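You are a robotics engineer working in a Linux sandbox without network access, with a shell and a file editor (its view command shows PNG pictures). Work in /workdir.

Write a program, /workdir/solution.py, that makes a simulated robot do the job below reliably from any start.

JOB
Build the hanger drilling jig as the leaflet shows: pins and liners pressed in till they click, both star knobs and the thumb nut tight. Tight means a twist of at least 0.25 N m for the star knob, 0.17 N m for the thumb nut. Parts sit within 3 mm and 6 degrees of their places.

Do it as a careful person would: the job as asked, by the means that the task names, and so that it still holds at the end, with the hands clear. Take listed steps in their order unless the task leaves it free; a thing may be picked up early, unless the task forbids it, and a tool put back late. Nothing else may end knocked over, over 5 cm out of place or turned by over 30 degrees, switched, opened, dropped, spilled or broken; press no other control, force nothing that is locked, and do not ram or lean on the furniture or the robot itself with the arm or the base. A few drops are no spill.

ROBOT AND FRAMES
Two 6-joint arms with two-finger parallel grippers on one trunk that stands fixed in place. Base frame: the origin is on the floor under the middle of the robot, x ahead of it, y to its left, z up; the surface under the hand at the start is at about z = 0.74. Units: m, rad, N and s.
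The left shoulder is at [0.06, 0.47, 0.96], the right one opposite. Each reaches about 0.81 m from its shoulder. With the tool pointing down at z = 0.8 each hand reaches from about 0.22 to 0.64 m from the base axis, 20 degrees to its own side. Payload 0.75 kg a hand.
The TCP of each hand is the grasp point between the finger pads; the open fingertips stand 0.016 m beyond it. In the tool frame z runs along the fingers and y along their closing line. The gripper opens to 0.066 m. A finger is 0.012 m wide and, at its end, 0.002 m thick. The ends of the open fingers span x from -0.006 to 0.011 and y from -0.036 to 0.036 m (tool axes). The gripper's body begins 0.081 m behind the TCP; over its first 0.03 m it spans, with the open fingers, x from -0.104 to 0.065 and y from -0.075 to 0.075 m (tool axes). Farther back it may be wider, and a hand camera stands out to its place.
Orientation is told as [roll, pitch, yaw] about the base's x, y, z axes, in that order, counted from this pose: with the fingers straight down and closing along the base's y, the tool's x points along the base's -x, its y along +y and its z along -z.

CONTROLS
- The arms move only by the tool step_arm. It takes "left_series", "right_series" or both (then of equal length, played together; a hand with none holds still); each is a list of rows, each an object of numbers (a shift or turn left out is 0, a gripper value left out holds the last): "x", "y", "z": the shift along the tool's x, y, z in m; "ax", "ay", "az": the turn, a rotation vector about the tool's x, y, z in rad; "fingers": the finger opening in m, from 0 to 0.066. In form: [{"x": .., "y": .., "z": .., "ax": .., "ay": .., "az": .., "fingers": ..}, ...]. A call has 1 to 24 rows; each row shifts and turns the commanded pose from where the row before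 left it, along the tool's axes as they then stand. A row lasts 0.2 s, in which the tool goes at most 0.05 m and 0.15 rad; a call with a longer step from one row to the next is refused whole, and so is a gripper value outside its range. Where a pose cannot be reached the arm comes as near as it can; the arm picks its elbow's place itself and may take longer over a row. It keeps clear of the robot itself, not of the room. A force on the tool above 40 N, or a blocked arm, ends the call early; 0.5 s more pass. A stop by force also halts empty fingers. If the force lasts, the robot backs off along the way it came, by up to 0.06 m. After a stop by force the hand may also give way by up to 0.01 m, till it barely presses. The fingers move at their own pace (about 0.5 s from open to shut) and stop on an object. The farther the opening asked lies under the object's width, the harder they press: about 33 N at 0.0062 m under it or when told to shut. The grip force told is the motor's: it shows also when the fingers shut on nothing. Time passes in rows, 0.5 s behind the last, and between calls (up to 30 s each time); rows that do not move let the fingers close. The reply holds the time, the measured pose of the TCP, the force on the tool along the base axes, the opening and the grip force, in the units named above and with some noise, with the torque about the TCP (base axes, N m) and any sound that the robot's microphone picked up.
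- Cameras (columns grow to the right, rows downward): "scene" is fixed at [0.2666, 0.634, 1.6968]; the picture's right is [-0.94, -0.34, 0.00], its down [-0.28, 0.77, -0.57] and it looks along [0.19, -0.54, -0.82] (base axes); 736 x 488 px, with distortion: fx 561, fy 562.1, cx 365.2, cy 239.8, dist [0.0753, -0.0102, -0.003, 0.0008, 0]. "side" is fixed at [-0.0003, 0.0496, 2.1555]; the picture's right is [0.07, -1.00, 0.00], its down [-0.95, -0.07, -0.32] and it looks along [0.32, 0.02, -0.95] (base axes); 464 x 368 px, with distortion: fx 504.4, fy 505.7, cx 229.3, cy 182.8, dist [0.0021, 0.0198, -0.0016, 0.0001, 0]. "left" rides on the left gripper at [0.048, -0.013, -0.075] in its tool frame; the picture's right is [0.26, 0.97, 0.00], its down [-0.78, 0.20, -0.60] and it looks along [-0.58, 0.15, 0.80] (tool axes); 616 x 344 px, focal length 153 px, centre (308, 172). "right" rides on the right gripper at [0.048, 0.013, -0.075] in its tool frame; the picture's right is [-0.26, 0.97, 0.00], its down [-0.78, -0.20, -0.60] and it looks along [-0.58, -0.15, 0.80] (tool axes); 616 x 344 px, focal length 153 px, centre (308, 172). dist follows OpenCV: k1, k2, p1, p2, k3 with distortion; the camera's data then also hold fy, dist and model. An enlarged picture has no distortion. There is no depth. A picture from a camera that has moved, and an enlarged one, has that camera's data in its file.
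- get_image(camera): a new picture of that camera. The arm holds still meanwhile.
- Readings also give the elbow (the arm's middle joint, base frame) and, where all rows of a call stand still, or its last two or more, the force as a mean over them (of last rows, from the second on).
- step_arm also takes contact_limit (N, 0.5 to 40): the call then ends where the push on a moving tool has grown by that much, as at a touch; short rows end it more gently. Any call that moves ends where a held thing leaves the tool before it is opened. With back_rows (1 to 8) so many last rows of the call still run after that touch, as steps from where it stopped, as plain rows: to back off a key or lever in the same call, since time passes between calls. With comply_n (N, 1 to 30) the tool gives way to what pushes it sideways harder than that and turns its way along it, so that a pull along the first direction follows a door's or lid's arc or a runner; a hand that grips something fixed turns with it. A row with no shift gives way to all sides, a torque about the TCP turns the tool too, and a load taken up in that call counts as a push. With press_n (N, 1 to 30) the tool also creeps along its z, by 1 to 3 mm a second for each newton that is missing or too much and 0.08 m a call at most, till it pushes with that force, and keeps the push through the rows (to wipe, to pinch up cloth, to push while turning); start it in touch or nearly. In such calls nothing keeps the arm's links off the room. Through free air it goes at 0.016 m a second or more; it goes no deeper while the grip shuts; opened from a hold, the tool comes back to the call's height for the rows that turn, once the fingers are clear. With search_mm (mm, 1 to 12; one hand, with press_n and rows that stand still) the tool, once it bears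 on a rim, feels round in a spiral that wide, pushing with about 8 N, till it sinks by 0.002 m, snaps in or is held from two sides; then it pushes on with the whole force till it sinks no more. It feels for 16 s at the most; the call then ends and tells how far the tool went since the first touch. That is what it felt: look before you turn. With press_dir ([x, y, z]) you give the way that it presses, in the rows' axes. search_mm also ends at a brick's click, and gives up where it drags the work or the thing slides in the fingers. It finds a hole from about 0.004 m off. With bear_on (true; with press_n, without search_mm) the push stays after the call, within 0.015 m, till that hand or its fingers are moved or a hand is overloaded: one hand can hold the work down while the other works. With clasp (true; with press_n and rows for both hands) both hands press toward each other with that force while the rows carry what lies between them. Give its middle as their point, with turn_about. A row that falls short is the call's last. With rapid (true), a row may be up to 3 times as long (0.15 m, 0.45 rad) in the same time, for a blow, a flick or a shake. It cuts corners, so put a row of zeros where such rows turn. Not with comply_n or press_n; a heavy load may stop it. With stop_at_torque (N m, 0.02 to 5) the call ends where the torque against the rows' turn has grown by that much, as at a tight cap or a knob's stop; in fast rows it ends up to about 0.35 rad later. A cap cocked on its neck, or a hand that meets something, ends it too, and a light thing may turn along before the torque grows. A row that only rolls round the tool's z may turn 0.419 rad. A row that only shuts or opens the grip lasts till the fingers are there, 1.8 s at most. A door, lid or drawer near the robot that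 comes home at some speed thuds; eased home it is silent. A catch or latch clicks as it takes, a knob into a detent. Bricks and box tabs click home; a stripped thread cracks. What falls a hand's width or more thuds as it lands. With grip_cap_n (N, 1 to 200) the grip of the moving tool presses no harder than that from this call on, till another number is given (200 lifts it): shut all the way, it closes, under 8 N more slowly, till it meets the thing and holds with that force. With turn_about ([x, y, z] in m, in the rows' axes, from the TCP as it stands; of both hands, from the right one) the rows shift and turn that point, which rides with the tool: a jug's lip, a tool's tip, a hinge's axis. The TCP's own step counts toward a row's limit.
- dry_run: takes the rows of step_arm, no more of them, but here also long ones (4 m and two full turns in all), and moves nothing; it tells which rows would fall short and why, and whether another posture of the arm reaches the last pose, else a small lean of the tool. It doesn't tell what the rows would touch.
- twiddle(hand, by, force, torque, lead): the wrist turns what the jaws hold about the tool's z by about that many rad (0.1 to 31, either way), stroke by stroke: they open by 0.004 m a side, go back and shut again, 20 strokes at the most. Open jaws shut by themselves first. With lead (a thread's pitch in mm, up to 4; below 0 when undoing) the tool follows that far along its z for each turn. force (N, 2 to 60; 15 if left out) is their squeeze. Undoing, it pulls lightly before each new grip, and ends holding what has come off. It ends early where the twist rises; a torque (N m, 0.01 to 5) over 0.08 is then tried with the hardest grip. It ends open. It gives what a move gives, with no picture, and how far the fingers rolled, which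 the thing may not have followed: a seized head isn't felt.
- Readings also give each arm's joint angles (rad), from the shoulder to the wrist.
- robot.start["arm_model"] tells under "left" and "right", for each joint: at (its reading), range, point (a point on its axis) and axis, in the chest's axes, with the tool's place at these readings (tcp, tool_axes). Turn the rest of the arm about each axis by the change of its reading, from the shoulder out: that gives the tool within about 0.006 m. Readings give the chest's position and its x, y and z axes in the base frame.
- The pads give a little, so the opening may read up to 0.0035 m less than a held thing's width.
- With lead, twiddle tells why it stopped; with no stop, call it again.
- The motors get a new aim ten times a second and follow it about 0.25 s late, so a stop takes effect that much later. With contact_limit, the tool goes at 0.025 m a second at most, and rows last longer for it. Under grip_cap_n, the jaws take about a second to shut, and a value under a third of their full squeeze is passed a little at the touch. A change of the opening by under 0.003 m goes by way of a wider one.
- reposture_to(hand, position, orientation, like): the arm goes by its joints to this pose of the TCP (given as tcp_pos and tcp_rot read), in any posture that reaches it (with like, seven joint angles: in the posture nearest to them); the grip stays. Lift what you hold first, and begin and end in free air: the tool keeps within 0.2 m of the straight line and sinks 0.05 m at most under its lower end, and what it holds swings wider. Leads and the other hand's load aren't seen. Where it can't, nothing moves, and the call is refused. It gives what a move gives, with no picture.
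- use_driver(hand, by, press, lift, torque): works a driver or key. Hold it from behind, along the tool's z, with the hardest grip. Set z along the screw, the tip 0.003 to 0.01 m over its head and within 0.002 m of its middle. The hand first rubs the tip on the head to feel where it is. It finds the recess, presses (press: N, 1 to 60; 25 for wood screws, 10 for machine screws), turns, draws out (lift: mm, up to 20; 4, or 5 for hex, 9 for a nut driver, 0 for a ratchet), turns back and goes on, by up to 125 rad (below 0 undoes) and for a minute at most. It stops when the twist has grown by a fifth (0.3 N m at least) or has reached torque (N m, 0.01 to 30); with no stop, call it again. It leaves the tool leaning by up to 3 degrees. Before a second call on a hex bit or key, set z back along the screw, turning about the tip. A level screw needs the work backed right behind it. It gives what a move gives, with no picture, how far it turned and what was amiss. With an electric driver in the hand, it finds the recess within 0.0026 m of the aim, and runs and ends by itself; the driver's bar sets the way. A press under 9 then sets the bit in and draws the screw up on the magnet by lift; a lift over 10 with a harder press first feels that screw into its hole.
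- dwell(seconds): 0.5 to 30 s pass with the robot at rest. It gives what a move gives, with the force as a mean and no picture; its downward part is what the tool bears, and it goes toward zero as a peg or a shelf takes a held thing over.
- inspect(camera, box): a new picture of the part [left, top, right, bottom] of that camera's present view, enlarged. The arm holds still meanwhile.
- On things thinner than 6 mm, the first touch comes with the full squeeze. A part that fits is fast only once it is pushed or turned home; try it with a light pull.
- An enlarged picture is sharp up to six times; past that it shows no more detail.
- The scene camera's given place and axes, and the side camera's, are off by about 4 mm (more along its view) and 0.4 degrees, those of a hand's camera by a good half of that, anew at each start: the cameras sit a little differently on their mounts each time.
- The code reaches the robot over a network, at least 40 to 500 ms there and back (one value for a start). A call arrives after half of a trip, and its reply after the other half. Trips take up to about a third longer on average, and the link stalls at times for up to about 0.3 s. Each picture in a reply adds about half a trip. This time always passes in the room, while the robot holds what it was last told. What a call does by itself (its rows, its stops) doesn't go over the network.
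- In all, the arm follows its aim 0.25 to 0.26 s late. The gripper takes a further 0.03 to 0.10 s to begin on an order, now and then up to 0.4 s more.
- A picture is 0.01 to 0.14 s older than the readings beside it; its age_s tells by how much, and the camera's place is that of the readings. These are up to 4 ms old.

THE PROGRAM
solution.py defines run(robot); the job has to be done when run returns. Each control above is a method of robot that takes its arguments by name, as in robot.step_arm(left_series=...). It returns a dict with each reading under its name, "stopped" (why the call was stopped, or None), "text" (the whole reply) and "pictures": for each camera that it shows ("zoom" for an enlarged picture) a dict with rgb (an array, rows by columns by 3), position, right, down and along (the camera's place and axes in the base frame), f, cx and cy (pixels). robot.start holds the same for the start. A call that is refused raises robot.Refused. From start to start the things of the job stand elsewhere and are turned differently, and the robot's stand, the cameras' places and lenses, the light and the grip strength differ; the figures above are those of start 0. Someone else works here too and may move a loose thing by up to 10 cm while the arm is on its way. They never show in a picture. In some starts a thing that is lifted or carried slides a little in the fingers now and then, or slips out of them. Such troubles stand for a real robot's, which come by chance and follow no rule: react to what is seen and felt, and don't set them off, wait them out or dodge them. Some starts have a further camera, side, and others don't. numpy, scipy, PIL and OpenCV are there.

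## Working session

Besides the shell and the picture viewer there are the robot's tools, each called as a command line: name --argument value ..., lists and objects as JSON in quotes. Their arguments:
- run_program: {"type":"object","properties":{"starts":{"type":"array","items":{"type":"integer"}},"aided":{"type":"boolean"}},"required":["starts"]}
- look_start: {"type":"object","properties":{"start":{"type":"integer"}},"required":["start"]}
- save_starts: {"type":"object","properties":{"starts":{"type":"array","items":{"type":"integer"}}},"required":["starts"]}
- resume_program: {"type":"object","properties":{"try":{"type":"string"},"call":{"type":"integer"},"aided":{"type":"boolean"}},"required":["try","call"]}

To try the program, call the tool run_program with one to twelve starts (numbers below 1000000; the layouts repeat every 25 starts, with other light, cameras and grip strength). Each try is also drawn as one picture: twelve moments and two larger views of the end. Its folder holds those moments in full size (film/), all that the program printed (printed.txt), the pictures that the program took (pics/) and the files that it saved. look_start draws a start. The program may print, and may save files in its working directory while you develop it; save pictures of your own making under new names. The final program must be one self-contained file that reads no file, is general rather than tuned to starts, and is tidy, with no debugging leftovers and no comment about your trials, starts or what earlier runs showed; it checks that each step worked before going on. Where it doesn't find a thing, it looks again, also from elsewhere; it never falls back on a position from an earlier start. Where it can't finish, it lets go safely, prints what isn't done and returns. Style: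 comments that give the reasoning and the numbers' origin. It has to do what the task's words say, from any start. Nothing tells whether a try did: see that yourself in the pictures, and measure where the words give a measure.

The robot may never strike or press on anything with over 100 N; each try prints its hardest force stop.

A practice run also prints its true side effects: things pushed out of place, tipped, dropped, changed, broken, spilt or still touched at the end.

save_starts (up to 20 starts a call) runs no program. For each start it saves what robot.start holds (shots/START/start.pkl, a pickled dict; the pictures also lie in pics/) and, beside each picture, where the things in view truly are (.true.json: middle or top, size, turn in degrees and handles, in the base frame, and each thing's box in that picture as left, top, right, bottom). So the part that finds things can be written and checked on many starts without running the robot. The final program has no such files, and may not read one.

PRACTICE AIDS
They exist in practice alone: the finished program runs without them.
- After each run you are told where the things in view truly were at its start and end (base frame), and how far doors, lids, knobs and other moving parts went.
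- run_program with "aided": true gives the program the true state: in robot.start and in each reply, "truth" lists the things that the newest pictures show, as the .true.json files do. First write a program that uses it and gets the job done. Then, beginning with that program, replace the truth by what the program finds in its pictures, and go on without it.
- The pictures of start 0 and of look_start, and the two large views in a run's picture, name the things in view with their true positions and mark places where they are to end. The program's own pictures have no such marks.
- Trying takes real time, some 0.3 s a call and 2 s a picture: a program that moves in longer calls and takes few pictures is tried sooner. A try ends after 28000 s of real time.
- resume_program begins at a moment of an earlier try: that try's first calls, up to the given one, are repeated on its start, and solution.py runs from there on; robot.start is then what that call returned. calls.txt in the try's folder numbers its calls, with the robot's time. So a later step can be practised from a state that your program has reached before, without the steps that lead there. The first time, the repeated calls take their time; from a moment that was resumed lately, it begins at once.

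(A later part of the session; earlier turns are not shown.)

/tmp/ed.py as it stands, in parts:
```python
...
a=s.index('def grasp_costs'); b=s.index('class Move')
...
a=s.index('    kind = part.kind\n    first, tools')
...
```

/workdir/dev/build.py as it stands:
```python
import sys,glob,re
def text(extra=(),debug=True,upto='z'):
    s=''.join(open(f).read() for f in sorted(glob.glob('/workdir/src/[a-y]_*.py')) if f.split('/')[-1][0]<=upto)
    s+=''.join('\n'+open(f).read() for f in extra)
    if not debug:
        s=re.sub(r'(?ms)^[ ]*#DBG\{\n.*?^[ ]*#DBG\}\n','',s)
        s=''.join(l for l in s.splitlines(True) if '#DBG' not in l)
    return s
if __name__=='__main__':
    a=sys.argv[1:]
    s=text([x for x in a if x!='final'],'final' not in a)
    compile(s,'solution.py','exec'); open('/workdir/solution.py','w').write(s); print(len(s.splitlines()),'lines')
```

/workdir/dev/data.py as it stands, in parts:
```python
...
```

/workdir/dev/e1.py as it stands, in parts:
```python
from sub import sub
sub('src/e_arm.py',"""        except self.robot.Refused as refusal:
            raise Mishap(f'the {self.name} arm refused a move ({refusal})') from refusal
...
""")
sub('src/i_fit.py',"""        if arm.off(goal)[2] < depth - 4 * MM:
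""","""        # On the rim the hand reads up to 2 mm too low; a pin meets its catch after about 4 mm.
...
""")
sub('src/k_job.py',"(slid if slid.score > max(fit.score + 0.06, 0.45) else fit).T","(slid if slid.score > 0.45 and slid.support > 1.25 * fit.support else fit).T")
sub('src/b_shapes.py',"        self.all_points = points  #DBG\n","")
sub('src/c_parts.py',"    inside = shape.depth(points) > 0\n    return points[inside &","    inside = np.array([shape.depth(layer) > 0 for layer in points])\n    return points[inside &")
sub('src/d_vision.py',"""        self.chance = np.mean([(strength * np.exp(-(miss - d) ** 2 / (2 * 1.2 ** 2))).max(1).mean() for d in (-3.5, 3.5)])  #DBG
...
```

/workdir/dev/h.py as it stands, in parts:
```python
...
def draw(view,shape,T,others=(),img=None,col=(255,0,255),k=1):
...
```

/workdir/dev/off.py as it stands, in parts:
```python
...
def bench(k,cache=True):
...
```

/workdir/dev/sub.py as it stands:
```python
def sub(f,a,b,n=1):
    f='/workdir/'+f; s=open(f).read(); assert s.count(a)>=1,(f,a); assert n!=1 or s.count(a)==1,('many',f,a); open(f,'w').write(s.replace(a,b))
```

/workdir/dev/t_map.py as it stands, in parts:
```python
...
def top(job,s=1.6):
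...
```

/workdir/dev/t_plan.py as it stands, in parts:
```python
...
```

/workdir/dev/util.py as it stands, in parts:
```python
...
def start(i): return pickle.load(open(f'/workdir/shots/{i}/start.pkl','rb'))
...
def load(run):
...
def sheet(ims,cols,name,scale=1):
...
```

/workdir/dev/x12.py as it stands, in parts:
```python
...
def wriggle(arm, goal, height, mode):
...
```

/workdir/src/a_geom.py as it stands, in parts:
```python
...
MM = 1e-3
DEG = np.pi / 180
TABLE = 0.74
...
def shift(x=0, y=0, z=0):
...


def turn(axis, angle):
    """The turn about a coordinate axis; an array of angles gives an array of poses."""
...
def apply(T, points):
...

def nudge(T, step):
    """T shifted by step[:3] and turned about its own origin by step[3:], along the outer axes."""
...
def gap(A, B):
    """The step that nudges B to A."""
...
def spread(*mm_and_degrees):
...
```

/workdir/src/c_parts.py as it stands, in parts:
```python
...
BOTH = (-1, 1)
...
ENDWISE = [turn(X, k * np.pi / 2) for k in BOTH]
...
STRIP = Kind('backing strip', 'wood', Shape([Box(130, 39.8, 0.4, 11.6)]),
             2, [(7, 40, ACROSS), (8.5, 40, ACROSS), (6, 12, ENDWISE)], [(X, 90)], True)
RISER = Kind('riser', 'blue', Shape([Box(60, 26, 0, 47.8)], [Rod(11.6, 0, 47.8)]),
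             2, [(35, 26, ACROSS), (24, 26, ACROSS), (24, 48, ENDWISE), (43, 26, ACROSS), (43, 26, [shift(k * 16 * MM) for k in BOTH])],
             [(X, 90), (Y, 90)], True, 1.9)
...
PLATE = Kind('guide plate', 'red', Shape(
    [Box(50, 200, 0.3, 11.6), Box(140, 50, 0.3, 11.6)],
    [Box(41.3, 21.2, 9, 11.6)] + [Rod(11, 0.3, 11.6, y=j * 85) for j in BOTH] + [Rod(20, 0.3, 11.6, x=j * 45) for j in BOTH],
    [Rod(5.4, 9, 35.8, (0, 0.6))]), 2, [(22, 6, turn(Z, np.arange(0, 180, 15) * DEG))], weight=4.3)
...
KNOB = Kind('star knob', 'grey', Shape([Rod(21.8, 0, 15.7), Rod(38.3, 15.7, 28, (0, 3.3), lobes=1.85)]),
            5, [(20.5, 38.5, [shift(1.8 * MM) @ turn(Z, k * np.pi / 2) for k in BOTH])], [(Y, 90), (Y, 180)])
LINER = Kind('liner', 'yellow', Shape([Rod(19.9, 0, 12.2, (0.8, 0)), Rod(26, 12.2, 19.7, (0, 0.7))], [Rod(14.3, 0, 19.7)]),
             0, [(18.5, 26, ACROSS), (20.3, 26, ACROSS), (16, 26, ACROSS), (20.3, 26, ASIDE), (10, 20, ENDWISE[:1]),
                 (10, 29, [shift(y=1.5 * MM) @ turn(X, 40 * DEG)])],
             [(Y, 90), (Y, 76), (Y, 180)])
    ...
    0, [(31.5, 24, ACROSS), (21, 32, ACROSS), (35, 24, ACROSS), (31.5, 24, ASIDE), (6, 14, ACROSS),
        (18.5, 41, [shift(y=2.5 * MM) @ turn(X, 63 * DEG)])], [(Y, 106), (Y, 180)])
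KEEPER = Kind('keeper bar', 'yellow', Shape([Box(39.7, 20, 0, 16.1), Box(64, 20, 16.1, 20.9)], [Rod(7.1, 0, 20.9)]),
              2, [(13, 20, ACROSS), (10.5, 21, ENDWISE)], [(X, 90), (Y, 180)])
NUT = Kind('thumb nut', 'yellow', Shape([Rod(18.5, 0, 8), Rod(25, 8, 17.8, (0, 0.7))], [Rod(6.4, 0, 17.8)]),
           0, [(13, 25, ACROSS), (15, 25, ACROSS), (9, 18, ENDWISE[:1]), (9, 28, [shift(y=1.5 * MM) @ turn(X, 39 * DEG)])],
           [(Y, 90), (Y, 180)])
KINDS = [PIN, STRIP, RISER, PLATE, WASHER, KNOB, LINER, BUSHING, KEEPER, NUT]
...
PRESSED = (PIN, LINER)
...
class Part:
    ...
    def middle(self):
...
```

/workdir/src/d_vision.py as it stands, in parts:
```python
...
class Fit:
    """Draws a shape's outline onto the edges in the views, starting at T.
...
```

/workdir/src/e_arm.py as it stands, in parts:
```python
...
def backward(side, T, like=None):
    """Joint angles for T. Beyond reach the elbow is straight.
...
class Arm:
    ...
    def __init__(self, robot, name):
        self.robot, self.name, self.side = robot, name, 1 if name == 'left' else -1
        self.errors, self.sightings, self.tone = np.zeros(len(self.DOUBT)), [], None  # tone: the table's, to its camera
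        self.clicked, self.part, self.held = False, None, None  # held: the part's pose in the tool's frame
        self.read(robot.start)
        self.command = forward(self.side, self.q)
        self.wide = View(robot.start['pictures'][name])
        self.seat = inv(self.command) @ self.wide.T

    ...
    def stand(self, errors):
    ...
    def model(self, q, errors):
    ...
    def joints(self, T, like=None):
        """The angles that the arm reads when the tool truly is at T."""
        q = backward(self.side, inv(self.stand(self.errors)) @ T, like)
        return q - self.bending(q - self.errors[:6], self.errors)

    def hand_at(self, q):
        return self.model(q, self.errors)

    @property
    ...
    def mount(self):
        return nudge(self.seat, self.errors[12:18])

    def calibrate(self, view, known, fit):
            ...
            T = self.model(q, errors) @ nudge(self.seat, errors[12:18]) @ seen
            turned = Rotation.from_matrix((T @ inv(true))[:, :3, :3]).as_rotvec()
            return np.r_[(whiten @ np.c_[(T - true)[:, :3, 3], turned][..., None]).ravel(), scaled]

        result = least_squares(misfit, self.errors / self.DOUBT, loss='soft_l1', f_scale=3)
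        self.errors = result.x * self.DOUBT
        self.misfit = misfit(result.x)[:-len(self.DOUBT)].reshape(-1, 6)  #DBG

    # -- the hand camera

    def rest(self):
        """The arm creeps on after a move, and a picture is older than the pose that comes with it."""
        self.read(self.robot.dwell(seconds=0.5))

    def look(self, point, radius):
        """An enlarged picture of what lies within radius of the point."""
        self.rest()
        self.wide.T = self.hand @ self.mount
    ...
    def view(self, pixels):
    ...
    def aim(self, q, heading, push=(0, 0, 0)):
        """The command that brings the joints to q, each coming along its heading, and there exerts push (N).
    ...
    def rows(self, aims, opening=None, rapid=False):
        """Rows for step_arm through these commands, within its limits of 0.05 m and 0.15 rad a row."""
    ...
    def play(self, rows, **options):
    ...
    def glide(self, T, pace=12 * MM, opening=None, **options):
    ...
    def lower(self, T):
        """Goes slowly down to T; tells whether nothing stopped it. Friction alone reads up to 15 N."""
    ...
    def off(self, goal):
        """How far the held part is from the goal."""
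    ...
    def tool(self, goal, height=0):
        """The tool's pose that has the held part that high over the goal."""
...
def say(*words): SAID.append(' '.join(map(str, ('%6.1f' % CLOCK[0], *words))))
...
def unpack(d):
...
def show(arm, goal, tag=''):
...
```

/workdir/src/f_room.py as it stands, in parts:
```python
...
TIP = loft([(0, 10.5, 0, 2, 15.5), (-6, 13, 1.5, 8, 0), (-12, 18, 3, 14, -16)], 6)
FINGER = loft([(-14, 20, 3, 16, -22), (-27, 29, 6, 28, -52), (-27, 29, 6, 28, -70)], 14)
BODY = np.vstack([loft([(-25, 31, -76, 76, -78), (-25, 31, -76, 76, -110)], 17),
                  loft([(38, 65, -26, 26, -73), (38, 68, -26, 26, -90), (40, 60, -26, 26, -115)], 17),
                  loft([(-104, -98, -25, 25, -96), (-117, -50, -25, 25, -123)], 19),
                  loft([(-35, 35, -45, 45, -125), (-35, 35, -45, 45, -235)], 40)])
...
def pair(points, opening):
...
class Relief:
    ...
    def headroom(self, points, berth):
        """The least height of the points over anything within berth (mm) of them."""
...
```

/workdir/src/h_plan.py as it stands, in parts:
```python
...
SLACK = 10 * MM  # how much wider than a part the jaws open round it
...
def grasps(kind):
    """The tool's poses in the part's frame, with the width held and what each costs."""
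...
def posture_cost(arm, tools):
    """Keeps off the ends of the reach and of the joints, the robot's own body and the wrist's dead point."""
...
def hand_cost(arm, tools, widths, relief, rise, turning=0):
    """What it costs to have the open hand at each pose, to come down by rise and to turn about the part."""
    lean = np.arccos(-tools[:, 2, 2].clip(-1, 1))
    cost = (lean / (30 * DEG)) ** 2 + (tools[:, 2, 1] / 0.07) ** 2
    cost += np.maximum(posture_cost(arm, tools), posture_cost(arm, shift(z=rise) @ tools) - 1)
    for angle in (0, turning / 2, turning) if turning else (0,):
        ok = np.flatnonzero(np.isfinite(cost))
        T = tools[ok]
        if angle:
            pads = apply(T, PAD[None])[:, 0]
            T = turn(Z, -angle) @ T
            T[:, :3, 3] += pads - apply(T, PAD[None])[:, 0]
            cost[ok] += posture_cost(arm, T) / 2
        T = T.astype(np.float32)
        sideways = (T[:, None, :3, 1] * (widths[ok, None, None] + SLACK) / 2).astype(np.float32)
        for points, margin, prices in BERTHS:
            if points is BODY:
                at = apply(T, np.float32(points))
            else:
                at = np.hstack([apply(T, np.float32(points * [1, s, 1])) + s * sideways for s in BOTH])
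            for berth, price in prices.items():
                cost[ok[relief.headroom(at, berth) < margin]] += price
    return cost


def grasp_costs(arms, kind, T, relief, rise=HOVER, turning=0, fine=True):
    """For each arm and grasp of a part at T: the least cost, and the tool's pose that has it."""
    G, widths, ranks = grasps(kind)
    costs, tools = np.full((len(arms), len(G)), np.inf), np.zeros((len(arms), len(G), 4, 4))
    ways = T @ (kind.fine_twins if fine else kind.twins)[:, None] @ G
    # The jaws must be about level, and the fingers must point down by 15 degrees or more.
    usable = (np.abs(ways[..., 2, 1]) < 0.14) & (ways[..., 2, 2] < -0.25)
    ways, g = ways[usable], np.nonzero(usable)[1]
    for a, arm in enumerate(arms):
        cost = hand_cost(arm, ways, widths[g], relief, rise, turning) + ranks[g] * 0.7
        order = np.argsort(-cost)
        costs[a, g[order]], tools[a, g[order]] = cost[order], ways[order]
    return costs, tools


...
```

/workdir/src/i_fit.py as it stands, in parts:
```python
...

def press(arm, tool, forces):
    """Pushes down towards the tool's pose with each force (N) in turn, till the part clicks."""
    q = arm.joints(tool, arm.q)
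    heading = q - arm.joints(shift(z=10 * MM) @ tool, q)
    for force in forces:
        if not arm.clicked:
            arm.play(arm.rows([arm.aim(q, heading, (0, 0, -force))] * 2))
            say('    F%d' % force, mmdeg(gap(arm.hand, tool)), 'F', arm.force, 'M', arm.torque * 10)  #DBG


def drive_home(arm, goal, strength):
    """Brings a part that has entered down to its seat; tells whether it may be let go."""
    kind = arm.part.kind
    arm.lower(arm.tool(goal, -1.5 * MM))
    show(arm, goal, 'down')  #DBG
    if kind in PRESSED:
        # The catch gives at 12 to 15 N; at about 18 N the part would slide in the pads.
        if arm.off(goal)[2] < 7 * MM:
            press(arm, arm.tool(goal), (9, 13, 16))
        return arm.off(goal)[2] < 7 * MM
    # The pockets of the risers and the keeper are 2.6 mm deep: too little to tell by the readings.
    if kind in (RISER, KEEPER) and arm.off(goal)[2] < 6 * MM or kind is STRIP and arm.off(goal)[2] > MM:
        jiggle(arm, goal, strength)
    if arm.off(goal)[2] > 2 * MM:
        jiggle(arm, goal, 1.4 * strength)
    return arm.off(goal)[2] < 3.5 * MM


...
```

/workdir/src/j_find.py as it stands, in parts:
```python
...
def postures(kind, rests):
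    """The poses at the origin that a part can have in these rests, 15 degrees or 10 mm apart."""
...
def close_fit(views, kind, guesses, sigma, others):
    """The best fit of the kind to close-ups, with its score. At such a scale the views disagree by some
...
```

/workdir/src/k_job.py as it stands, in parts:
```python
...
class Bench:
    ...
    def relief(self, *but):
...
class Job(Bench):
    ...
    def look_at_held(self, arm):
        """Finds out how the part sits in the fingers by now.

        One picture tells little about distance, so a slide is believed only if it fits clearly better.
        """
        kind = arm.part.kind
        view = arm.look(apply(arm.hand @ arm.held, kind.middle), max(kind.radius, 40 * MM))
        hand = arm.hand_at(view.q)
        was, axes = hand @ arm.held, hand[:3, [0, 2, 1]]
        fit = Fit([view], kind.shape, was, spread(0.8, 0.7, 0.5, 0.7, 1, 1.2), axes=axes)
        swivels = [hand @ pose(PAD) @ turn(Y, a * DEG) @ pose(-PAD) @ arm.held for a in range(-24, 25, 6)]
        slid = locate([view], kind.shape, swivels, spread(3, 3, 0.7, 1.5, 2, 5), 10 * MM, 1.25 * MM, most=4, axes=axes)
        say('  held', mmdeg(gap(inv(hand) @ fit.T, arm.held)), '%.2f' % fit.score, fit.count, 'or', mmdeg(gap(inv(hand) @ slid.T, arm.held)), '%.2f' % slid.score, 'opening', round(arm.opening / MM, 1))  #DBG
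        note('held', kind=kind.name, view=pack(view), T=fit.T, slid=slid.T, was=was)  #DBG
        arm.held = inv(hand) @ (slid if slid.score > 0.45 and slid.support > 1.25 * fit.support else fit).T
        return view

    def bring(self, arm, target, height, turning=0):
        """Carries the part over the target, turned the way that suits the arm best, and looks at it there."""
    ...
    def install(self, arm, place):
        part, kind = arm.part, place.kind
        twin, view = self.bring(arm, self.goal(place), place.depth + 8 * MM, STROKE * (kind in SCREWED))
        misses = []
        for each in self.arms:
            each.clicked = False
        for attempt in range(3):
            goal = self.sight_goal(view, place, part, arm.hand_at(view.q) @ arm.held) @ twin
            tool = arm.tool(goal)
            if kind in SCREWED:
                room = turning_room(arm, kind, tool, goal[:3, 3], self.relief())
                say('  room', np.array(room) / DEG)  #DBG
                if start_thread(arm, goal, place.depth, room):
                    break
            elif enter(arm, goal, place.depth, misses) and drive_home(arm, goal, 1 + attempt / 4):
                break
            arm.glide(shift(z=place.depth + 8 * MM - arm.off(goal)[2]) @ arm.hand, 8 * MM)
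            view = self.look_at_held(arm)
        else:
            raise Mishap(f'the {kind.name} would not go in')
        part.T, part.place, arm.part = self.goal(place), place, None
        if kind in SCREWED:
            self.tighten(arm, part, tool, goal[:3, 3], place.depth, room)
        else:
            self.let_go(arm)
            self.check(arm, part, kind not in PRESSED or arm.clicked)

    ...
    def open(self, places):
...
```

View /workdir/pics/held.png

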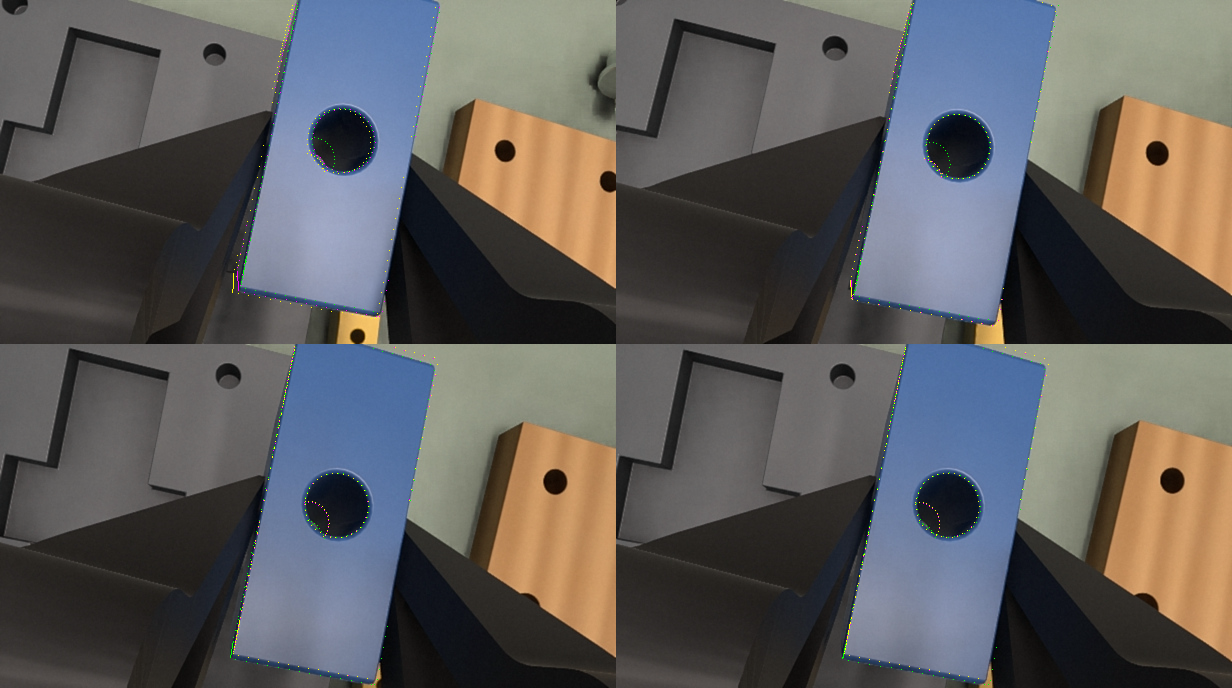

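```bash
cd /workdir/dev; cat > t_held3.py <<'E'
from h import *
import types
r=types.SimpleNamespace(start=start(0)); r.start.setdefault('stopped',None); r.start.setdefault('text','')
arms={n:Arm(r,n) for n in ('left','right')}
for d in sorted(glob.glob('/workdir/runs/03[56]_*/log.pkl')):
    L=pickle.load(open(d,'rb')); out={'left':[],'right':[]}; fresh=False
    for n in L:
        if n['tag']=='survey': arms[n['arm']].errors=n['errors']
        if n['tag']=='swing': name=n['arm']
        if n['tag']=='pick': fresh=True
        if n['tag']=='held' and fresh:
            fresh=False
            v=unpack(n['view']); k=[x for x in KINDS if x.name==n['kind']][0]
            hand=v.T@inv(arms[name].mount)
            f=Fit([v],k.shape,n['was'],spread(1.5,1.5,1.5,.1,.1,.1),axes=hand[:3,:3],reaches=(12,6,4,4))
            if f.score>.6: out[name].append((k.name.split()[-1][:3],*(hand[:3,:3].T@gap(f.T,n['was'])[:3]/MM)))
    for name,o in out.items():
        if o: print(d[14:26],name,'mount',(arms[name].errors[12:15]/MM).round(1),'y:',' '.join('%s%.1f'%(a[0],a[2]) for a in o),'| x %.1f z %.1f'%(np.median([a[1] for a in o]),np.median([a[3] for a in o])))
E
OMP_NUM_THREADS=1 python3 t_held3.py
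```

```text
035_start201 left mount [-0.2 -0.   0.4] y: pin-1.0 pin-1.0 pin-0.9 str-1.1 ris-0.9 ris-0.7 pla-1.2 was-1.1 was-1.1 kno-0.5 kno-0.5 | x 0.2 z -0.3
035_start201 right mount [-1.1  0.1  0.5] y: pin1.4 was1.4 | x 1.0 z 0.5
035_start202 left mount [ 1.1 -1.6 -0.1] y: pin0.4 pin0.2 str0.3 ris0.4 pla0.2 was0.3 lin0.3 bus0.3 bar0.6 nut0.6 | x -0.7 z 0.1
035_start202 right mount [ 0.8 -0.5  2.1] y: ris-1.7 was-1.4 lin-1.6 bus-1.4 | x -0.5 z 0.3
035_start206 left mount [-0.5  2.9 -0. ] y: ris-0.8 pla-0.9 bus-0.8 | x 0.4 z 0.1
035_start206 right mount [2.5 0.4 0.3] y: pin0.1 pin-0.2 pin0.4 str0.4 ris0.1 was0.3 was0.3 kno-0.2 kno0.7 lin0.1 lin0.4 bus0.1 bus0.4 nut0.0 | x 0.1 z -0.1
035_start207 left mount [-0.7 -1.5 -2. ] y: pin0.3 str0.4 ris0.5 pla0.4 was0.3 | x -0.5 z -0.1
035_start207 right mount [-2.4  0.   1.5] y: bus-0.7 pin-0.6 pin-0.6 lin-0.6 ris-0.7 was-0.6 | x -0.5 z -0.1
035_start209 left mount [ 1.4 -2.9 -1.7] y: pin-0.1 pin-0.3 pin-0.4 str-0.1 ris-0.1 pla-0.3 was-0.1 was-0.1 kno-0.6 lin0.1 bus0.1 bar0.1 nut0.3 | x -0.1 z -0.3
035_start209 right mount [ 1.9  1.5 -0.5] y: ris0.1 lin0.1 lin0.0 | x -0.0 z 0.5
035_start210 left mount [-2.3 -0.3  3. ] y: pin0.8 pin1.3 str1.0 ris1.0 ris1.0 pla0.9 was0.9 was0.9 kno0.5 lin1.0 bus1.0 bar1.0 nut1.2 | x 0.1 z -0.1
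035_start210 right mount [ 1.7  1.8 -3.4] y: pin-0.5 kno-1.0 lin-0.4 bus-0.5 bar-0.5 | x -1.2 z -0.1
036_start225 left mount [ 6.6 -2.5 -4.9] y: ris0.7 ris0.9 | x -0.3 z 0.4
036_start227 left mount [-4.9  2.   1. ] y: ris1.0 ris0.8 pla0.1 | x 0.1 z 0.2
036_start235 left mount [-0.4  0.8 -0.1] y: ris-0.7 ris-0.3 | x 0.0 z -0.7
036_start239 left mount [-1.8  3.1 -2.1] y: ris0.3 ris0.2 pla-0.2 | x -0.3 z -0.2
036_start242 left mount [ 2.2  2.  -1.4] y: ris0.4 pla0.0 | x 0.2 z -0.3
036_start242 right mount [-0.7 -2.8  1.5] y: ris-0.6 | x 0.8 z 0.9
036_start243 left mount [ 2.8  1.2 -1.2] y: ris0.7 ris0.6 pla0.2 | x 1.3 z 0.2
036_start243 right mount [ 4.1  0.3 -4.2] y: ris-0.3 | x -0.7 z -0.8
```

```bash
cd /workdir/dev; cat > e2.py <<'E'
from sub import sub
sub('src/e_arm.py',"""        self.clicked, self.part, self.held = False, None, None  # held: the part's pose in the tool's frame
""","""        self.clicked, self.part, self.held = False, None, None  # held: the part's pose in the tool's frame
        self.middles, self.centring = [], np.eye(4)
""")
sub('src/e_arm.py',"q = backward(self.side, inv(self.stand(self.errors)) @ T, like)","q = backward(self.side, inv(self.stand(self.errors)) @ T @ inv(self.centring), like)")
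sub('src/e_arm.py',"        return self.model(q, self.errors)\n","        return self.model(q, self.errors) @ self.centring\n")
sub('src/e_arm.py',"        return nudge(self.seat, self.errors[12:18])\n","        return inv(self.centring) @ nudge(self.seat, self.errors[12:18])\n")
sub('src/e_arm.py',"""    # -- the hand camera
""","""    def centre(self, aside):
        \"\"\"Takes note that the middle between the fingers was seen that far aside.

        The calibration places the camera well, but leaves the fingers up to 2 mm in doubt.
        \"\"\"
        self.middles.append(self.centring[Y, 3] + aside)
        self.centring = shift(y=np.median(self.middles))

    # -- the hand camera
""")
sub('src/k_job.py',"""        hand = arm.hand_at(view.q)
        was, axes = hand @ arm.held, hand[:3, [0, 2, 1]]
""","""        hand = arm.hand_at(view.q)
        # Most parts lie exactly in the middle between the pads, unless they are held by their ends.
        if kind not in (KNOB, PLATE) and abs(arm.held[Y, Z]) < 0.05:
            centred = hand @ shift(y=-arm.held[Y, 3]) @ arm.held
            fit = Fit([view], kind.shape, centred, spread(1.5, 1.5, 1.5, 0.1, 0.1, 0.1))
            if fit.score > 0.65:
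                arm.centre(hand[:3, Y] @ gap(fit.T, centred)[:3])
                hand = arm.hand_at(view.q)
                say('  centring', np.round(np.array(arm.middles[-3:]) / MM, 1))  #DBG
        was, axes = hand @ arm.held, hand[:3, [0, 2, 1]]
""")
sub('src/i_fit.py','''def press(arm, tool, forces):''','''def wriggle(arm, goal, height):
    """Comes down past a snag at that height, pushing the part round in a circle with 4 N and twisting it."""
    arm.glide(arm.tool(goal, height + 3 * MM), 4 * MM)
    heading = arm.joints(arm.tool(goal), arm.q) - arm.joints(arm.tool(goal, 10 * MM), arm.q)
    aims = []
    for a, sunk in np.linspace((0, -MM), (2 * np.pi, 5 * MM), 17)[1:]:
        q = arm.joints(arm.tool(nudge(goal, spread(0, 0, 0, 0, 0, np.sin(3 * a))), height - sunk), arm.q)
        aims.append(arm.aim(q, heading, (4 * np.sin(2 * a), 4 * np.cos(2 * a), 0)))
    arm.play(arm.rows(aims + [arm.aim(q, heading)] * 2))
    show(arm, goal, 'wriggled')  #DBG


def press(arm, tool, forces):''')
sub('src/i_fit.py','''def drive_home(arm, goal, strength):
    """Brings a part that has entered down to its seat; tells whether it may be let go."""
    kind = arm.part.kind
    arm.lower(arm.tool(goal, -1.5 * MM))
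    show(arm, goal, 'down')  #DBG
    if kind in PRESSED:
        # The catch gives at 12 to 15 N; at about 18 N the part would slide in the pads.
        if arm.off(goal)[2] < 7 * MM:
            press(arm, arm.tool(goal), (9, 13, 16))
''','''def drive_home(arm, goal, depth, strength):
    """Brings a part that has entered down to its seat; tells whether it may be let go."""
    kind = arm.part.kind
    # The base's studs have a shoulder where their thread ends, 17.5 mm from the top.
    snag = depth - 17.5 * MM if kind in (RISER, PLATE) else 0
    for _ in range(3):
        if snag:
            wriggle(arm, goal, snag)
        arm.lower(arm.tool(goal, -1.5 * MM))
        show(arm, goal, 'down')  #DBG
        snag = arm.off(goal)[2]
        if snag < 7 * MM:
            break
    else:
        return False
    if kind in PRESSED:
        # The catch gives at 12 to 15 N; at about 18 N the part would slide in the pads.
        press(arm, arm.tool(goal), (9, 13, 16))
''')
sub('src/i_fit.py',"if kind in (RISER, KEEPER) and arm.off(goal)[2] < 6 * MM or kind is STRIP and arm.off(goal)[2] > MM:","if kind in (RISER, KEEPER) or kind is STRIP and snag > MM:")
sub('src/k_job.py',"drive_home(arm, goal, 1 + attempt / 4)","drive_home(arm, goal, place.depth, 1 + attempt / 4)")
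E
python3 e2.py; head -12 ../runs/035_start201/say.txt | cut -c1-170; tail -5 ../runs/035_start201/say.txt | cut -c1-170; cat t_why.py t_map.py
```

```text
   5.2 base [517.9 176.8 735.3   0.7   0.1   0.1] 0.8310551576280115
  49.6 misfit 0.34 8
 118.8 misfit 0.35 8
 159.6 identify mb nut [416.  33. 749.] mb nut 1.0:0.71 liner 1.0:0.42
 195.1 identify liner [278.   1. 749.] liner 1.0:0.81 liner -0.0:0.30
 222.7 identify op pin [ 490. -184.  760.] op pin 1.0:0.71 op pin -1.0:0.27
 293.2 identify liner [632.  71. 752.] liner 0.0:0.80 liner 0.2:0.49
 315.3 identify op pin [503.  23. 748.] op pin 0.0:0.67 op pin -1.0:0.23
 315.3 MOVE liner left cost 43.5 [353.  10. 753.]
 334.9 pick liner left lean 36 q [ 0.5  1.1  0.7  0.4  0.8 -0.3] seen [ 0.1 -0.3 -0.8  0.   0.  -0.1] 0.82
 334.9 MOVE stop pin left cost 32.2 [280.  37. 748.]
 355.4 pick stop pin left lean -20 q [0.7 1.  0.8 0.3 1.  2.2] seen [ 0.5  0.  -0.2  0.  -0.   0.2] 0.66
1307.3    >> None ['heard: snap']
1307.3     down [ 0.7  1.1  1.3  0.1 -0.2  0.2] F [0.8 1.8 8. ] M [-1.1  0.7 -0.4] w 23.8
1311.5   holder [ 0.   0.6 -0.4 -0.   0.  -0.1] 0.71 361
1311.5   CHECK [ 0.   0.1  1.8 -0.3  0.2  0. ] 0.87 208
1311.5    truth [0.476, 0.17, 0.814] 161.0 0
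from off import *
def why(job,p,top=2):
    kind=p.kind; relief=job.relief(p); G,widths,ranks=grasps(kind)
    tw=kind.fine_twins
    T=(p.T@tw[:,None]@G); ok=(np.abs(T[...,2,1])<.14)&(T[...,2,2]<-.25); t,g=np.nonzero(ok); T=T[ok]
    print(kind.name,np.rint(p.middle*1e3),p.T[:3,2])
    for arm in job.arms:
        pc=posture_cost(arm,T); i=np.flatnonzero(np.isfinite(pc))
        if not len(i): print('  ',arm.name,'no posture'); continue
        TT=T[i]; side=TT[:,None,:3,1]*(widths[g[i],None,None]+SLACK)/2; cl=[]
        for pts,m in ((TIP,.7),(FINGER,3),(BODY,4)):
            at=apply(TT,pts) if pts is BODY else np.hstack([apply(TT,pts*[1,s,1])+s*side for s in BOTH])
            cl.append(sum((relief.headroom(at,b)>=m*MM)*2 for b in range(0,16,2))-2)
        cl=np.array(cl).T; q=arm.joints(TT)
        for j in np.argsort(-(cl-[2,4,6]).min(1)+.01*pc[i])[:top]:
            z=TT[j,:3,2]; print('  ',arm.name,len(i),'clear',cl[j],'lean %.0f yaw %.0f'%(np.degrees(np.arccos(-z[2])),np.degrees(np.arctan2(z[1],z[0]))),'rank',ranks[g[i[j]]],'posture %.1f'%pc[i[j]],'bend %.2f'%(q[j,2]-STRAIGHT),'q4 %.2f'%q[j,4])
if __name__=='__main__':
  for k in map(int,sys.argv[1:]):
    job,d=bench(k); print('==',k)
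    for p in job.parts:
        if grasp_costs(job.arms,p.kind,p.T,job.relief(p))[0].min()>12: why(job,p)
from off import *
def top(job,s=1.6):
    h=(job.clutter.heights-TABLE); st=job.standing().heights-TABLE; im=np.zeros(h.shape+(3,),np.uint8)+40
    im[...,0]=np.clip(h/.1*160+60*(h>.001)+40,0,255); im[...,1]=im[...,2]=np.clip(st/.06*160+50*(st>.001)+40,0,255)
    im=cv2.resize(im[::-1,::-1],None,fx=s,fy=s,interpolation=cv2.INTER_NEAREST)
    px=lambda p:(int((750-(p[1]+.75)/.002)*s),int((425-(p[0]-.1)/.002)*s))
    for p in job.parts:
        c=grasp_costs(job.arms,p.kind,p.T,job.relief(p))[0].min()
        cv2.putText(im,p.kind.name.split()[-1][:4]+'%.0f'%c,px(p.middle+[-.02,.02,0]),0,.42,(255,255,0) if c<15 else (255,80,255),1,cv2.LINE_AA)
    return im[int(90*s):int(360*s),int(115*s):int(560*s)]
if __name__=='__main__': sheet([top(bench(int(k))[0]) for k in sys.argv[1:]],2,'a')
```

```bash
cd /workdir/dev; OMP_NUM_THREADS=1 python3 t_why.py 1 3 2>&1 | cut -c1-150; OMP_NUM_THREADS=1 python3 t_map.py 1 3
```

```text
== 1
liner [629.  61. 753.] [ 1.   -0.07  0.01]
   left 64 clear [ 2 14  6] lean 37 yaw -54 rank 5 posture 4.4 bend 0.49 q4 0.68
   left 64 clear [-2 14  2] lean 44 yaw -48 rank 5 posture 1.5 bend 0.72 q4 0.41
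   right no posture
== 3
backing strip [424.  92. 745.] [-0. -0.  1.]
   left 160 clear [-2  0 14] lean 30 yaw -86 rank 0 posture 0.0 bend 1.43 q4 0.53
   left 160 clear [-2  2 14] lean 25 yaw -86 rank 0 posture 0.0 bend 1.38 q4 0.57
   right 76 clear [-2  4 14] lean 45 yaw 94 rank 1 posture 0.9 bend 0.81 q4 0.74
   right 76 clear [-2  4 14] lean 45 yaw 94 rank 0 posture 1.0 bend 0.81 q4 0.74
```

View /workdir/pics/a.png

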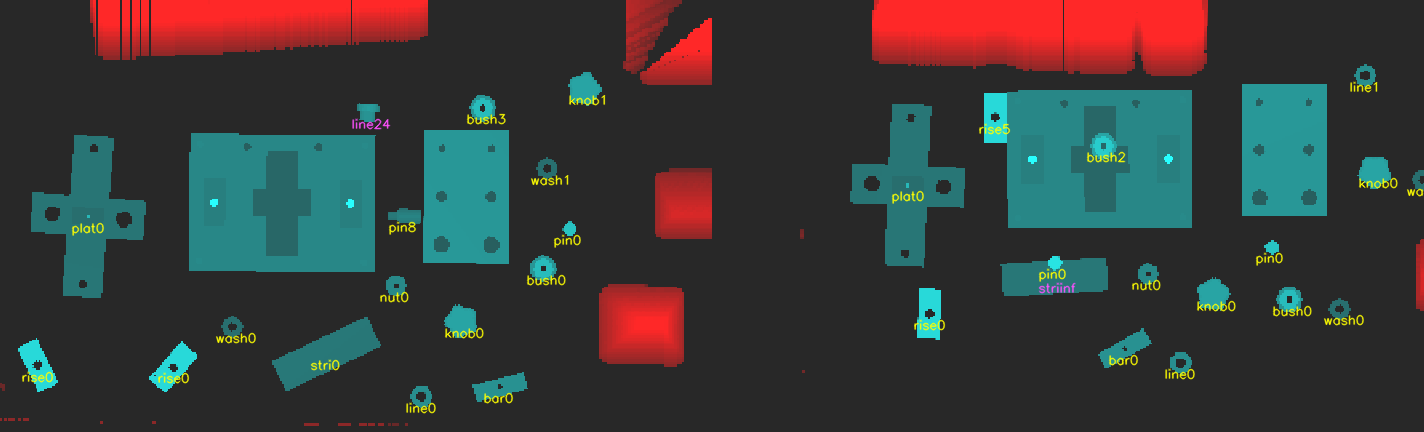

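```bash
cd /workdir/dev; awk '$1>850' ../runs/035_start207/say.txt | cut -c1-150 | head -40; cat > t_id.py <<'E'
from h import *
run,t0,t1=sys.argv[1],float(sys.argv[2]),float(sys.argv[3])
L=load(run); ims=[]
for n in L:
    if n['tag']=='identify' and t0<=n['t']<=t1:
        s,name,T=max(n['rivals'],key=lambda r:r[0]); k=[x for x in KINDS if x.name==name][0]
        ims+=[draw(unpack(v),k.shape,T)[:,110:-110] for v in n['views']]
sheet(ims[:9],3,'a')
E
```

```text
 851.5 MISHAP the star knob slipped out
 887.5 identify r knob [ 384. -243.  760.] r knob -0.0:0.45 r knob -1.0:0.32
 916.4 identify r knob [ 239. -240.  760.] r knob -0.0:0.34 r knob -1.0:0.27
 952.3 identify r knob [ 724. -113.  755.] r knob 0.3:0.44 r knob -0.0:0.41
 967.6 identify r knob [675. -71. 758.] r knob 0.7:0.36 r knob -0.0:0.19
 983.9 identify r knob [474.  10. 776.] r knob -0.0:0.33 r knob 1.0:0.32
1002.7 identify r knob [676. -56. 757.] r knob 0.7:0.37 r knob -0.0:0.16
1018.6 identify r knob [700. -92. 757.] r knob 1.0:0.33 r knob -0.0:0.32
1034.1 identify r knob [ 676. -106.  753.] r knob 0.6:0.33 r knob 0.0:0.23
1050.4 identify r knob [ 739. -146.  757.] r knob 0.0:0.20 r knob -1.0:0.13
1066.4 identify r knob [ 242. -224.  758.] r knob -0.0:0.32 r knob -1.0:0.27
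1081.5 identify r knob [ 723. -147.  758.] r knob -0.0:0.21 r knob 1.0:0.13
1098.9 identify r knob [693. -49. 760.] r knob 1.0:0.35 r knob -0.0:0.28
1117.1 identify r knob [443.   3. 771.] r knob -1.0:0.29 r knob -0.0:0.29
1135.8 identify r knob [426.  -4. 768.] r knob 0.5:0.34 r knob 0.1:0.28
1152.5 identify r knob [445.  17. 782.] r knob -1.0:0.30 r knob 0.0:0.28
1171.1 identify r knob [ 237. -202.  759.] r knob 0.0:0.33 r knob -1.0:0.28
1186.8 identify r knob [449. -14. 790.] r knob 0.6:0.29 r knob -0.1:0.28
1204.5 identify r knob [ 241. -212.  757.] r knob 0.5:0.31 r knob 0.0:0.27
1220.2 identify r knob [ 714. -125.  760.] r knob 0.0:0.36 r knob 1.0:0.24
1235.6 identify r knob [ 698. -114.  753.] r knob -0.0:0.38 r knob -1.0:0.29
1249.9 identify r knob [692. -72. 760.] r knob 0.5:0.31 r knob -0.0:0.28
1264.9 identify r knob [ 711. -110.  754.] r knob -0.0:0.35 r knob 1.0:0.30
1279.4 identify r knob [439. -12. 766.] r knob 0.0:0.26 r knob -1.0:0.22
1300.1 identify r knob [ 699. -135.  762.] r knob 0.0:0.37 r knob -1.0:0.20
1315.2 identify r knob [441.  -8. 792.] r knob 0.6:0.31 r knob 0.0:0.26
1391.3 identify r knob [ 384. -242.  760.] r knob -0.0:0.50 r knob 1.0:0.30
1435.9 identify r knob [690. 214. 759.] r knob 0.6:0.32 r knob -0.0:0.24
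1451.2 identify r knob [687. 120. 758.] r knob 0.6:0.31 r knob -0.0:0.22
1469.1 identify r knob [ 713. -404.  763.] r knob 0.0:0.30 r knob -1.0:0.18
1484.7 identify r knob [ 654. -550.  757.] r knob 0.5:0.39 r knob 0.0:0.29
1501.9 identify r knob [730. 294. 763.] r knob -0.0:0.30 r knob 1.0:0.25
1519.3 identify r knob [ 664. -544.  758.] r knob 0.5:0.35 r knob 0.0:0.32
1536.6 identify r knob [244.  56. 762.] r knob 0.5:0.29 r knob 0.0:0.24
1551.7 identify r knob [693. 233. 756.] r knob 0.5:0.51 r knob -0.0:0.24
1551.7 MOVE star knob right cost 4.4 
1561.0 pick star knob right lean 20 q [ 0.5  0.2  2.3  0.6  0.6 -1.8] seen [ 0.4  0.2  0.5 -0.   0.  -0.1] 0.69
1566.8   gripped 37.8 32.5 off [ 2.   0.3  0.9  0.1 -0.2 -0.2]
1568.3   place cost 0.5
1573.6   held [-0.2  0.  -1.  -0.  -0.5 -0.9] 0.39 173 or [-1.1 -1.2 -0.3  0.2  0.6 -0.2] 0.71 opening 37.8
```

```bash
cd /workdir/dev; awk '$1>835 && $1<852' ../runs/035_start207/say.txt | cut -c1-170 | head;  OMP_NUM_THREADS=1 python3 t_id.py 035_start207 880 890; python3 - <<'E'
import pickle
L=pickle.load(open('/workdir/runs/035_start207/log.pkl','rb'))
print([t for n in L if n['tag']=='truth' and 870<n['t']<890 for t in n['things'] if 'knob' in t['name']][-2:])
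E
```

```text
 836.3   holder [-0.1  0.1  0.5 -0.   0.1 -0. ] 0.77 253
 836.3   CHECK [ 0.   0.3 -0.1  0.  -0.4  0. ] 0.74 183
 836.3    truth [0.52, -0.065, 0.82] -148.0 0
 836.3 MOVE star knob right cost 12.6 [290.  66. 740.]
 844.3 pick star knob right lean 10 q [ 0.6  0.4  2.   0.   0.6 -0.3] seen [ 0.8 -0.1  0.8 -0.  -0.  -0.4] 0.63
 850.0   gripped 37.8 33.0 off [-0.9  0.5 -0.5 -0.1  0.1  0.1]
 851.5 MISHAP the star knob slipped out
[{'name': 'star knob', 'centre': [0.317, -0.269, 0.754], 'size': [0.041, 0.039, 0.028], 'yaw': -45.0, 'tilt': 0, 'foot_top_z': [0.74, 0.768]}, {'name': 'star knob', 'centre': [0.385, -0.24, 0.759], 'size': [0.041, 0.039, 0.028], 'yaw': 103.0, 'tilt': 90, 'foot_top_z': [0.733, 0.785]}]
```

View /workdir/pics/a.png

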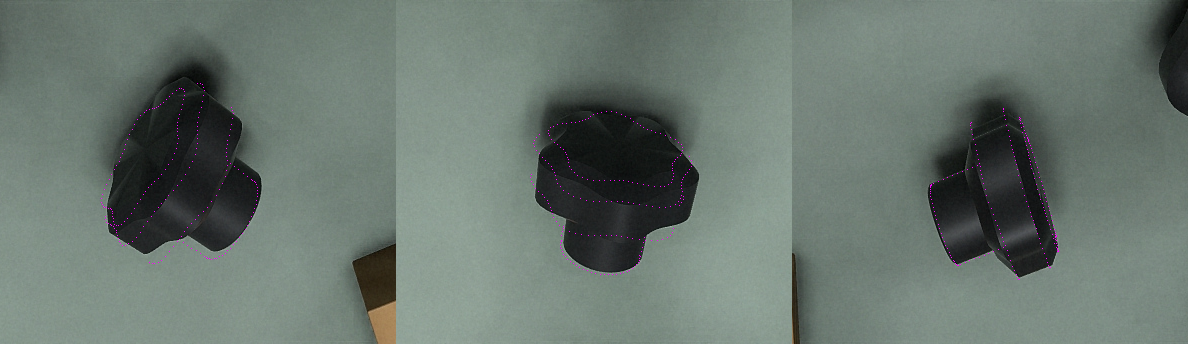

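```bash
cd /workdir/dev; cat > e3.py <<'E'
from sub import sub
sub('src/c_parts.py',"""            5, [(20.5, 38.5, [shift(1.8 * MM) @ turn(Z, k * np.pi / 2) for k in BOTH])], [(Y, 90), (Y, 180)])""",
"""            5, [(20.5, 38.5, [shift(1.8 * MM) @ turn(Z, k * np.pi / 2) for k in BOTH]), (14, 28, ENDWISE[:1])],
            [(Y, -90), (Y, -69), (Y, 180)])""")
sub('src/c_parts.py',"[(Y, 106), (Y, 180)])","[(Y, 106), (Y, 65), (Y, 180)])")
sub('src/c_parts.py',"""turn(X, 39 * DEG)])],
           [(Y, 90), (Y, 180)])""","""turn(X, 39 * DEG)])],
           [(Y, 90), (Y, 68), (Y, 180)])""")
sub('src/h_plan.py',"(tools[:, 2, 1] / 0.07) ** 2","(tools[:, 2, 1] / 0.12) ** 2")
sub('src/h_plan.py',"""    # The jaws must be about level, and the fingers must point down by 15 degrees or more.
    usable = (np.abs(ways[..., 2, 1]) < 0.14) & (ways[..., 2, 2] < -0.25)""","""    # The jaws must be roughly level, and the fingers must point down by 15 degrees or more.
    usable = (np.abs(ways[..., 2, 1]) < (0.14 if kind.ways == 0 and not fine else 0.45)) & (ways[..., 2, 2] < -0.25)""")
E
python3 e3.py; cat > t_knob.py <<'E'
from h import *
L=load('035_start207'); ims=[]
for n in L:
    if n['tag']=='identify' and (880<n['t']<890 or 1390<n['t']<1392 or 1550<n['t']<1552 or 950<n['t']<953):
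        V=[unpack(v) for v in n['views']]; m=apply(n['T'],KNOB.middle); foot=shift(*m[:2],TABLE)
        R=[close_fit(V,KNOB,[foot@T for T in postures(KNOB,[rest])],spread(3,3,.3,.5,.5,8),[]) for rest in KNOB.rests]
        print(n['t'],[round(r[0],2) for r in R]); s,p=max(R,key=lambda r:r[0]); print(p.middle*1e3)
        if n['t']<890: ims+=[draw(v,KNOB.shape,p.T)[:,110:-110] for v in V]
sheet(ims,3,'a')
E
OMP_NUM_THREADS=1 python3 t_knob.py;  OMP_NUM_THREADS=1 python3 t_plan.py 1
```

```text
887.5 [np.float64(0.3), np.float64(0.6), np.float64(0.35), np.float64(0.33)]
[ 383.8  -242.01  758.17]
952.3 [np.float64(0.25), np.float64(0.4), np.float64(0.44), np.float64(0.25)]
[ 723.63 -112.09  756.12]
1391.3 [np.float64(0.32), np.float64(0.58), np.float64(0.36), np.float64(0.32)]
[ 384.04 -241.98  757.92]
1551.7 [np.float64(0.21), np.float64(0.24), np.float64(0.26), np.float64(0.19)]
[695.7  231.69 756.48]
1 base [517. 168.] 61 s 421 liner~:l46 | pin~:l31 pin>:r15 washer>:r18 knob>:r17 bushing>:r19
```

View /workdir/pics/a.png

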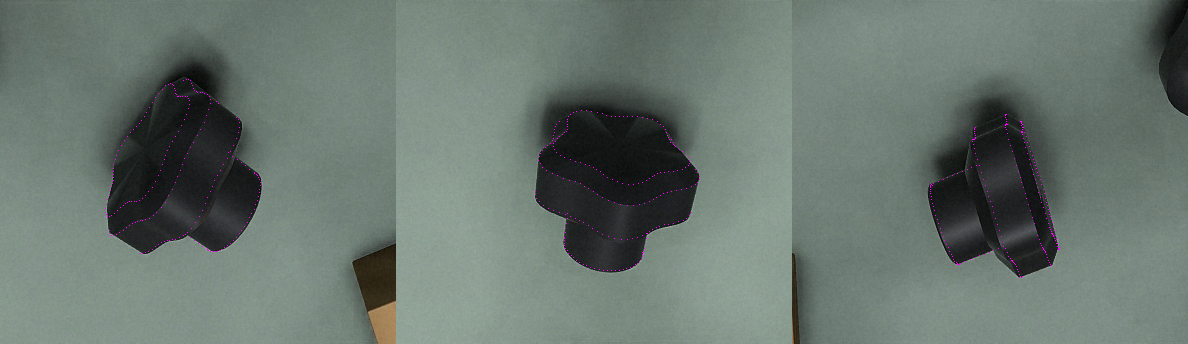

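```bash
cd /workdir/dev; sed -i 's/np.abs(T\[...,2,1\])<.14/np.abs(T[...,2,1])<.45/; s/def why(job,p,top=2)/def why(job,p,top=6)/' t_why.py; sed -i "s/'rank',ranks/'tilt %.2f'%TT[j,2,1],'q1 %.2f'%q[j,1],'rank',ranks/" t_why.py; OMP_NUM_THREADS=1 python3 t_why.py 1 2>&1 | cut -c1-150; cat > t_l1.py <<'E'
from off import *
job,d=bench(1); p=[p for p in job.parts if p.kind is LINER and p.middle[0]>.6][0]; arm=job.arms[0]
print(arm.errors[:6])
G,widths,ranks=grasps(LINER); T=(p.T@LINER.fine_twins[:,None]@G); ok=(np.abs(T[...,2,1])<.6)&(T[...,2,2]<-.25); t,g=np.nonzero(ok); T=T[ok]
pc=posture_cost(arm,T); q=arm.joints(T); rel=job.relief(p)
for r in range(6):
    i=np.flatnonzero((ranks[g]==r)&np.isfinite(pc)); print('rank',r,len(i))
    for j in i[np.argsort(np.abs(T[i,2,1]))][:3]:
        z=T[j,:3,2]; tips=apply(T[j],pair(TIP,widths[g[j]]+SLACK)); print('   lean %.0f yaw %.0f tilt %.2f pc %.1f'%(np.degrees(np.arccos(-z[2])),np.degrees(np.arctan2(z[1],z[0])),T[j,2,1],pc[j]),q[j],'tips %.1f'%(rel.headroom(tips,2)*1e3),'finger %.1f'%(rel.headroom(apply(T[j],pair(FINGER,widths[g[j]]+SLACK)),4)*1e3),'body %.1f'%(rel.headroom(apply(T[j],BODY),6)*1e3))
E
OMP_NUM_THREADS=1 python3 t_l1.py
```

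```text
== 1
liner [629.  61. 753.] [ 1.   -0.07  0.01]
   left 349 clear [ 2 14  6] lean 37 yaw -54 tilt -0.13 q1 1.19 rank 5 posture 4.4 bend 0.49 q4 0.68
   left 349 clear [ 2 14  4] lean 41 yaw -58 tilt -0.19 q1 1.17 rank 5 posture 3.3 bend 0.56 q4 0.62
   left 349 clear [-2  4  2] lean 42 yaw -32 tilt 0.20 q1 1.10 rank 5 posture 1.5 bend 0.71 q4 0.40
   left 349 clear [-2 14  2] lean 44 yaw -48 tilt -0.06 q1 1.11 rank 5 posture 1.5 bend 0.72 q4 0.41
   left 349 clear [-2  0  2] lean 42 yaw -35 tilt -0.42 q1 1.13 rank 0 posture 2.1 bend 0.66 q4 0.41
   left 349 clear [-2 14  2] lean 49 yaw -47 tilt -0.06 q1 1.08 rank 5 posture 2.2 bend 0.82 q4 0.28
   right no posture
[ 0.01  0.    0.   -0.01 -0.   -0.05]
rank 0 82
   lean 46 yaw -9 tilt 0.09 pc 4.0 [ 0.73  1.19  0.78 -0.75  0.6  -1.87] tips 3.9 finger 2.1 body -26.1
   lean 51 yaw -8 tilt 0.09 pc 3.4 [ 0.74  1.18  0.85 -0.99  0.55 -1.63] tips 4.0 finger -1.1 body -25.7
   lean 56 yaw -8 tilt 0.09 pc 3.5 [ 0.76  1.19  0.9  -1.24  0.54 -1.38] tips 4.1 finger -4.3 body -36.9
rank 1 77
   lean 51 yaw -8 tilt 0.09 pc 3.7 [ 0.74  1.19  0.84 -0.98  0.55 -1.64] tips 4.0 finger -1.1 body -25.7
   lean 56 yaw -8 tilt 0.09 pc 3.7 [ 0.75  1.19  0.89 -1.23  0.54 -1.4 ] tips 4.1 finger -4.3 body -36.8
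   lean 51 yaw -8 tilt -0.09 pc 3.9 [ 0.73  1.19  0.8  -0.93  0.57  1.44] tips 3.6 finger 5.7 body -65.4
rank 2 86
   lean 61 yaw -7 tilt 0.09 pc 3.8 [ 0.77  1.19  0.95 -1.49  0.56 -1.14] tips 4.2 finger -7.6 body -48.4
   lean 46 yaw -9 tilt 0.09 pc 3.6 [ 0.73  1.18  0.8  -0.77  0.59 -1.85] tips 3.9 finger 2.1 body -14.7
   lean 56 yaw -8 tilt 0.09 pc 3.3 [ 0.76  1.18  0.92 -1.26  0.54 -1.36] tips 4.1 finger -4.3 body -36.9
rank 3 76
   lean 46 yaw -9 tilt 0.09 pc 4.1 [ 0.72  1.2   0.77 -0.74  0.61 -1.88] tips 6.4 finger 5.7 body -23.6
   lean 51 yaw -8 tilt 0.09 pc 3.4 [ 0.74  1.18  0.84 -0.98  0.55 -1.65] tips 6.5 finger 1.4 body -23.2
   lean 56 yaw -8 tilt 0.09 pc 3.5 [ 0.75  1.19  0.89 -1.23  0.54 -1.4 ] tips 6.6 finger -1.8 body -34.4
rank 4 0
rank 5 137
   lean 75 yaw -44 tilt 0.00 pc 8.1 [ 0.55  1.14  1.24 -0.35 -0.59  0.3 ] tips -11.5 finger -11.9 body -82.6
   lean 70 yaw -44 tilt 0.00 pc 5.9 [ 0.56  1.11  1.24 -0.42 -0.47  0.37] tips -9.0 finger -8.8 body -74.5
   lean 65 yaw -44 tilt 0.00 pc 4.8 [ 0.56  1.09  1.22 -0.55 -0.35  0.5 ] tips -7.1 finger -5.8 body -66.6
```

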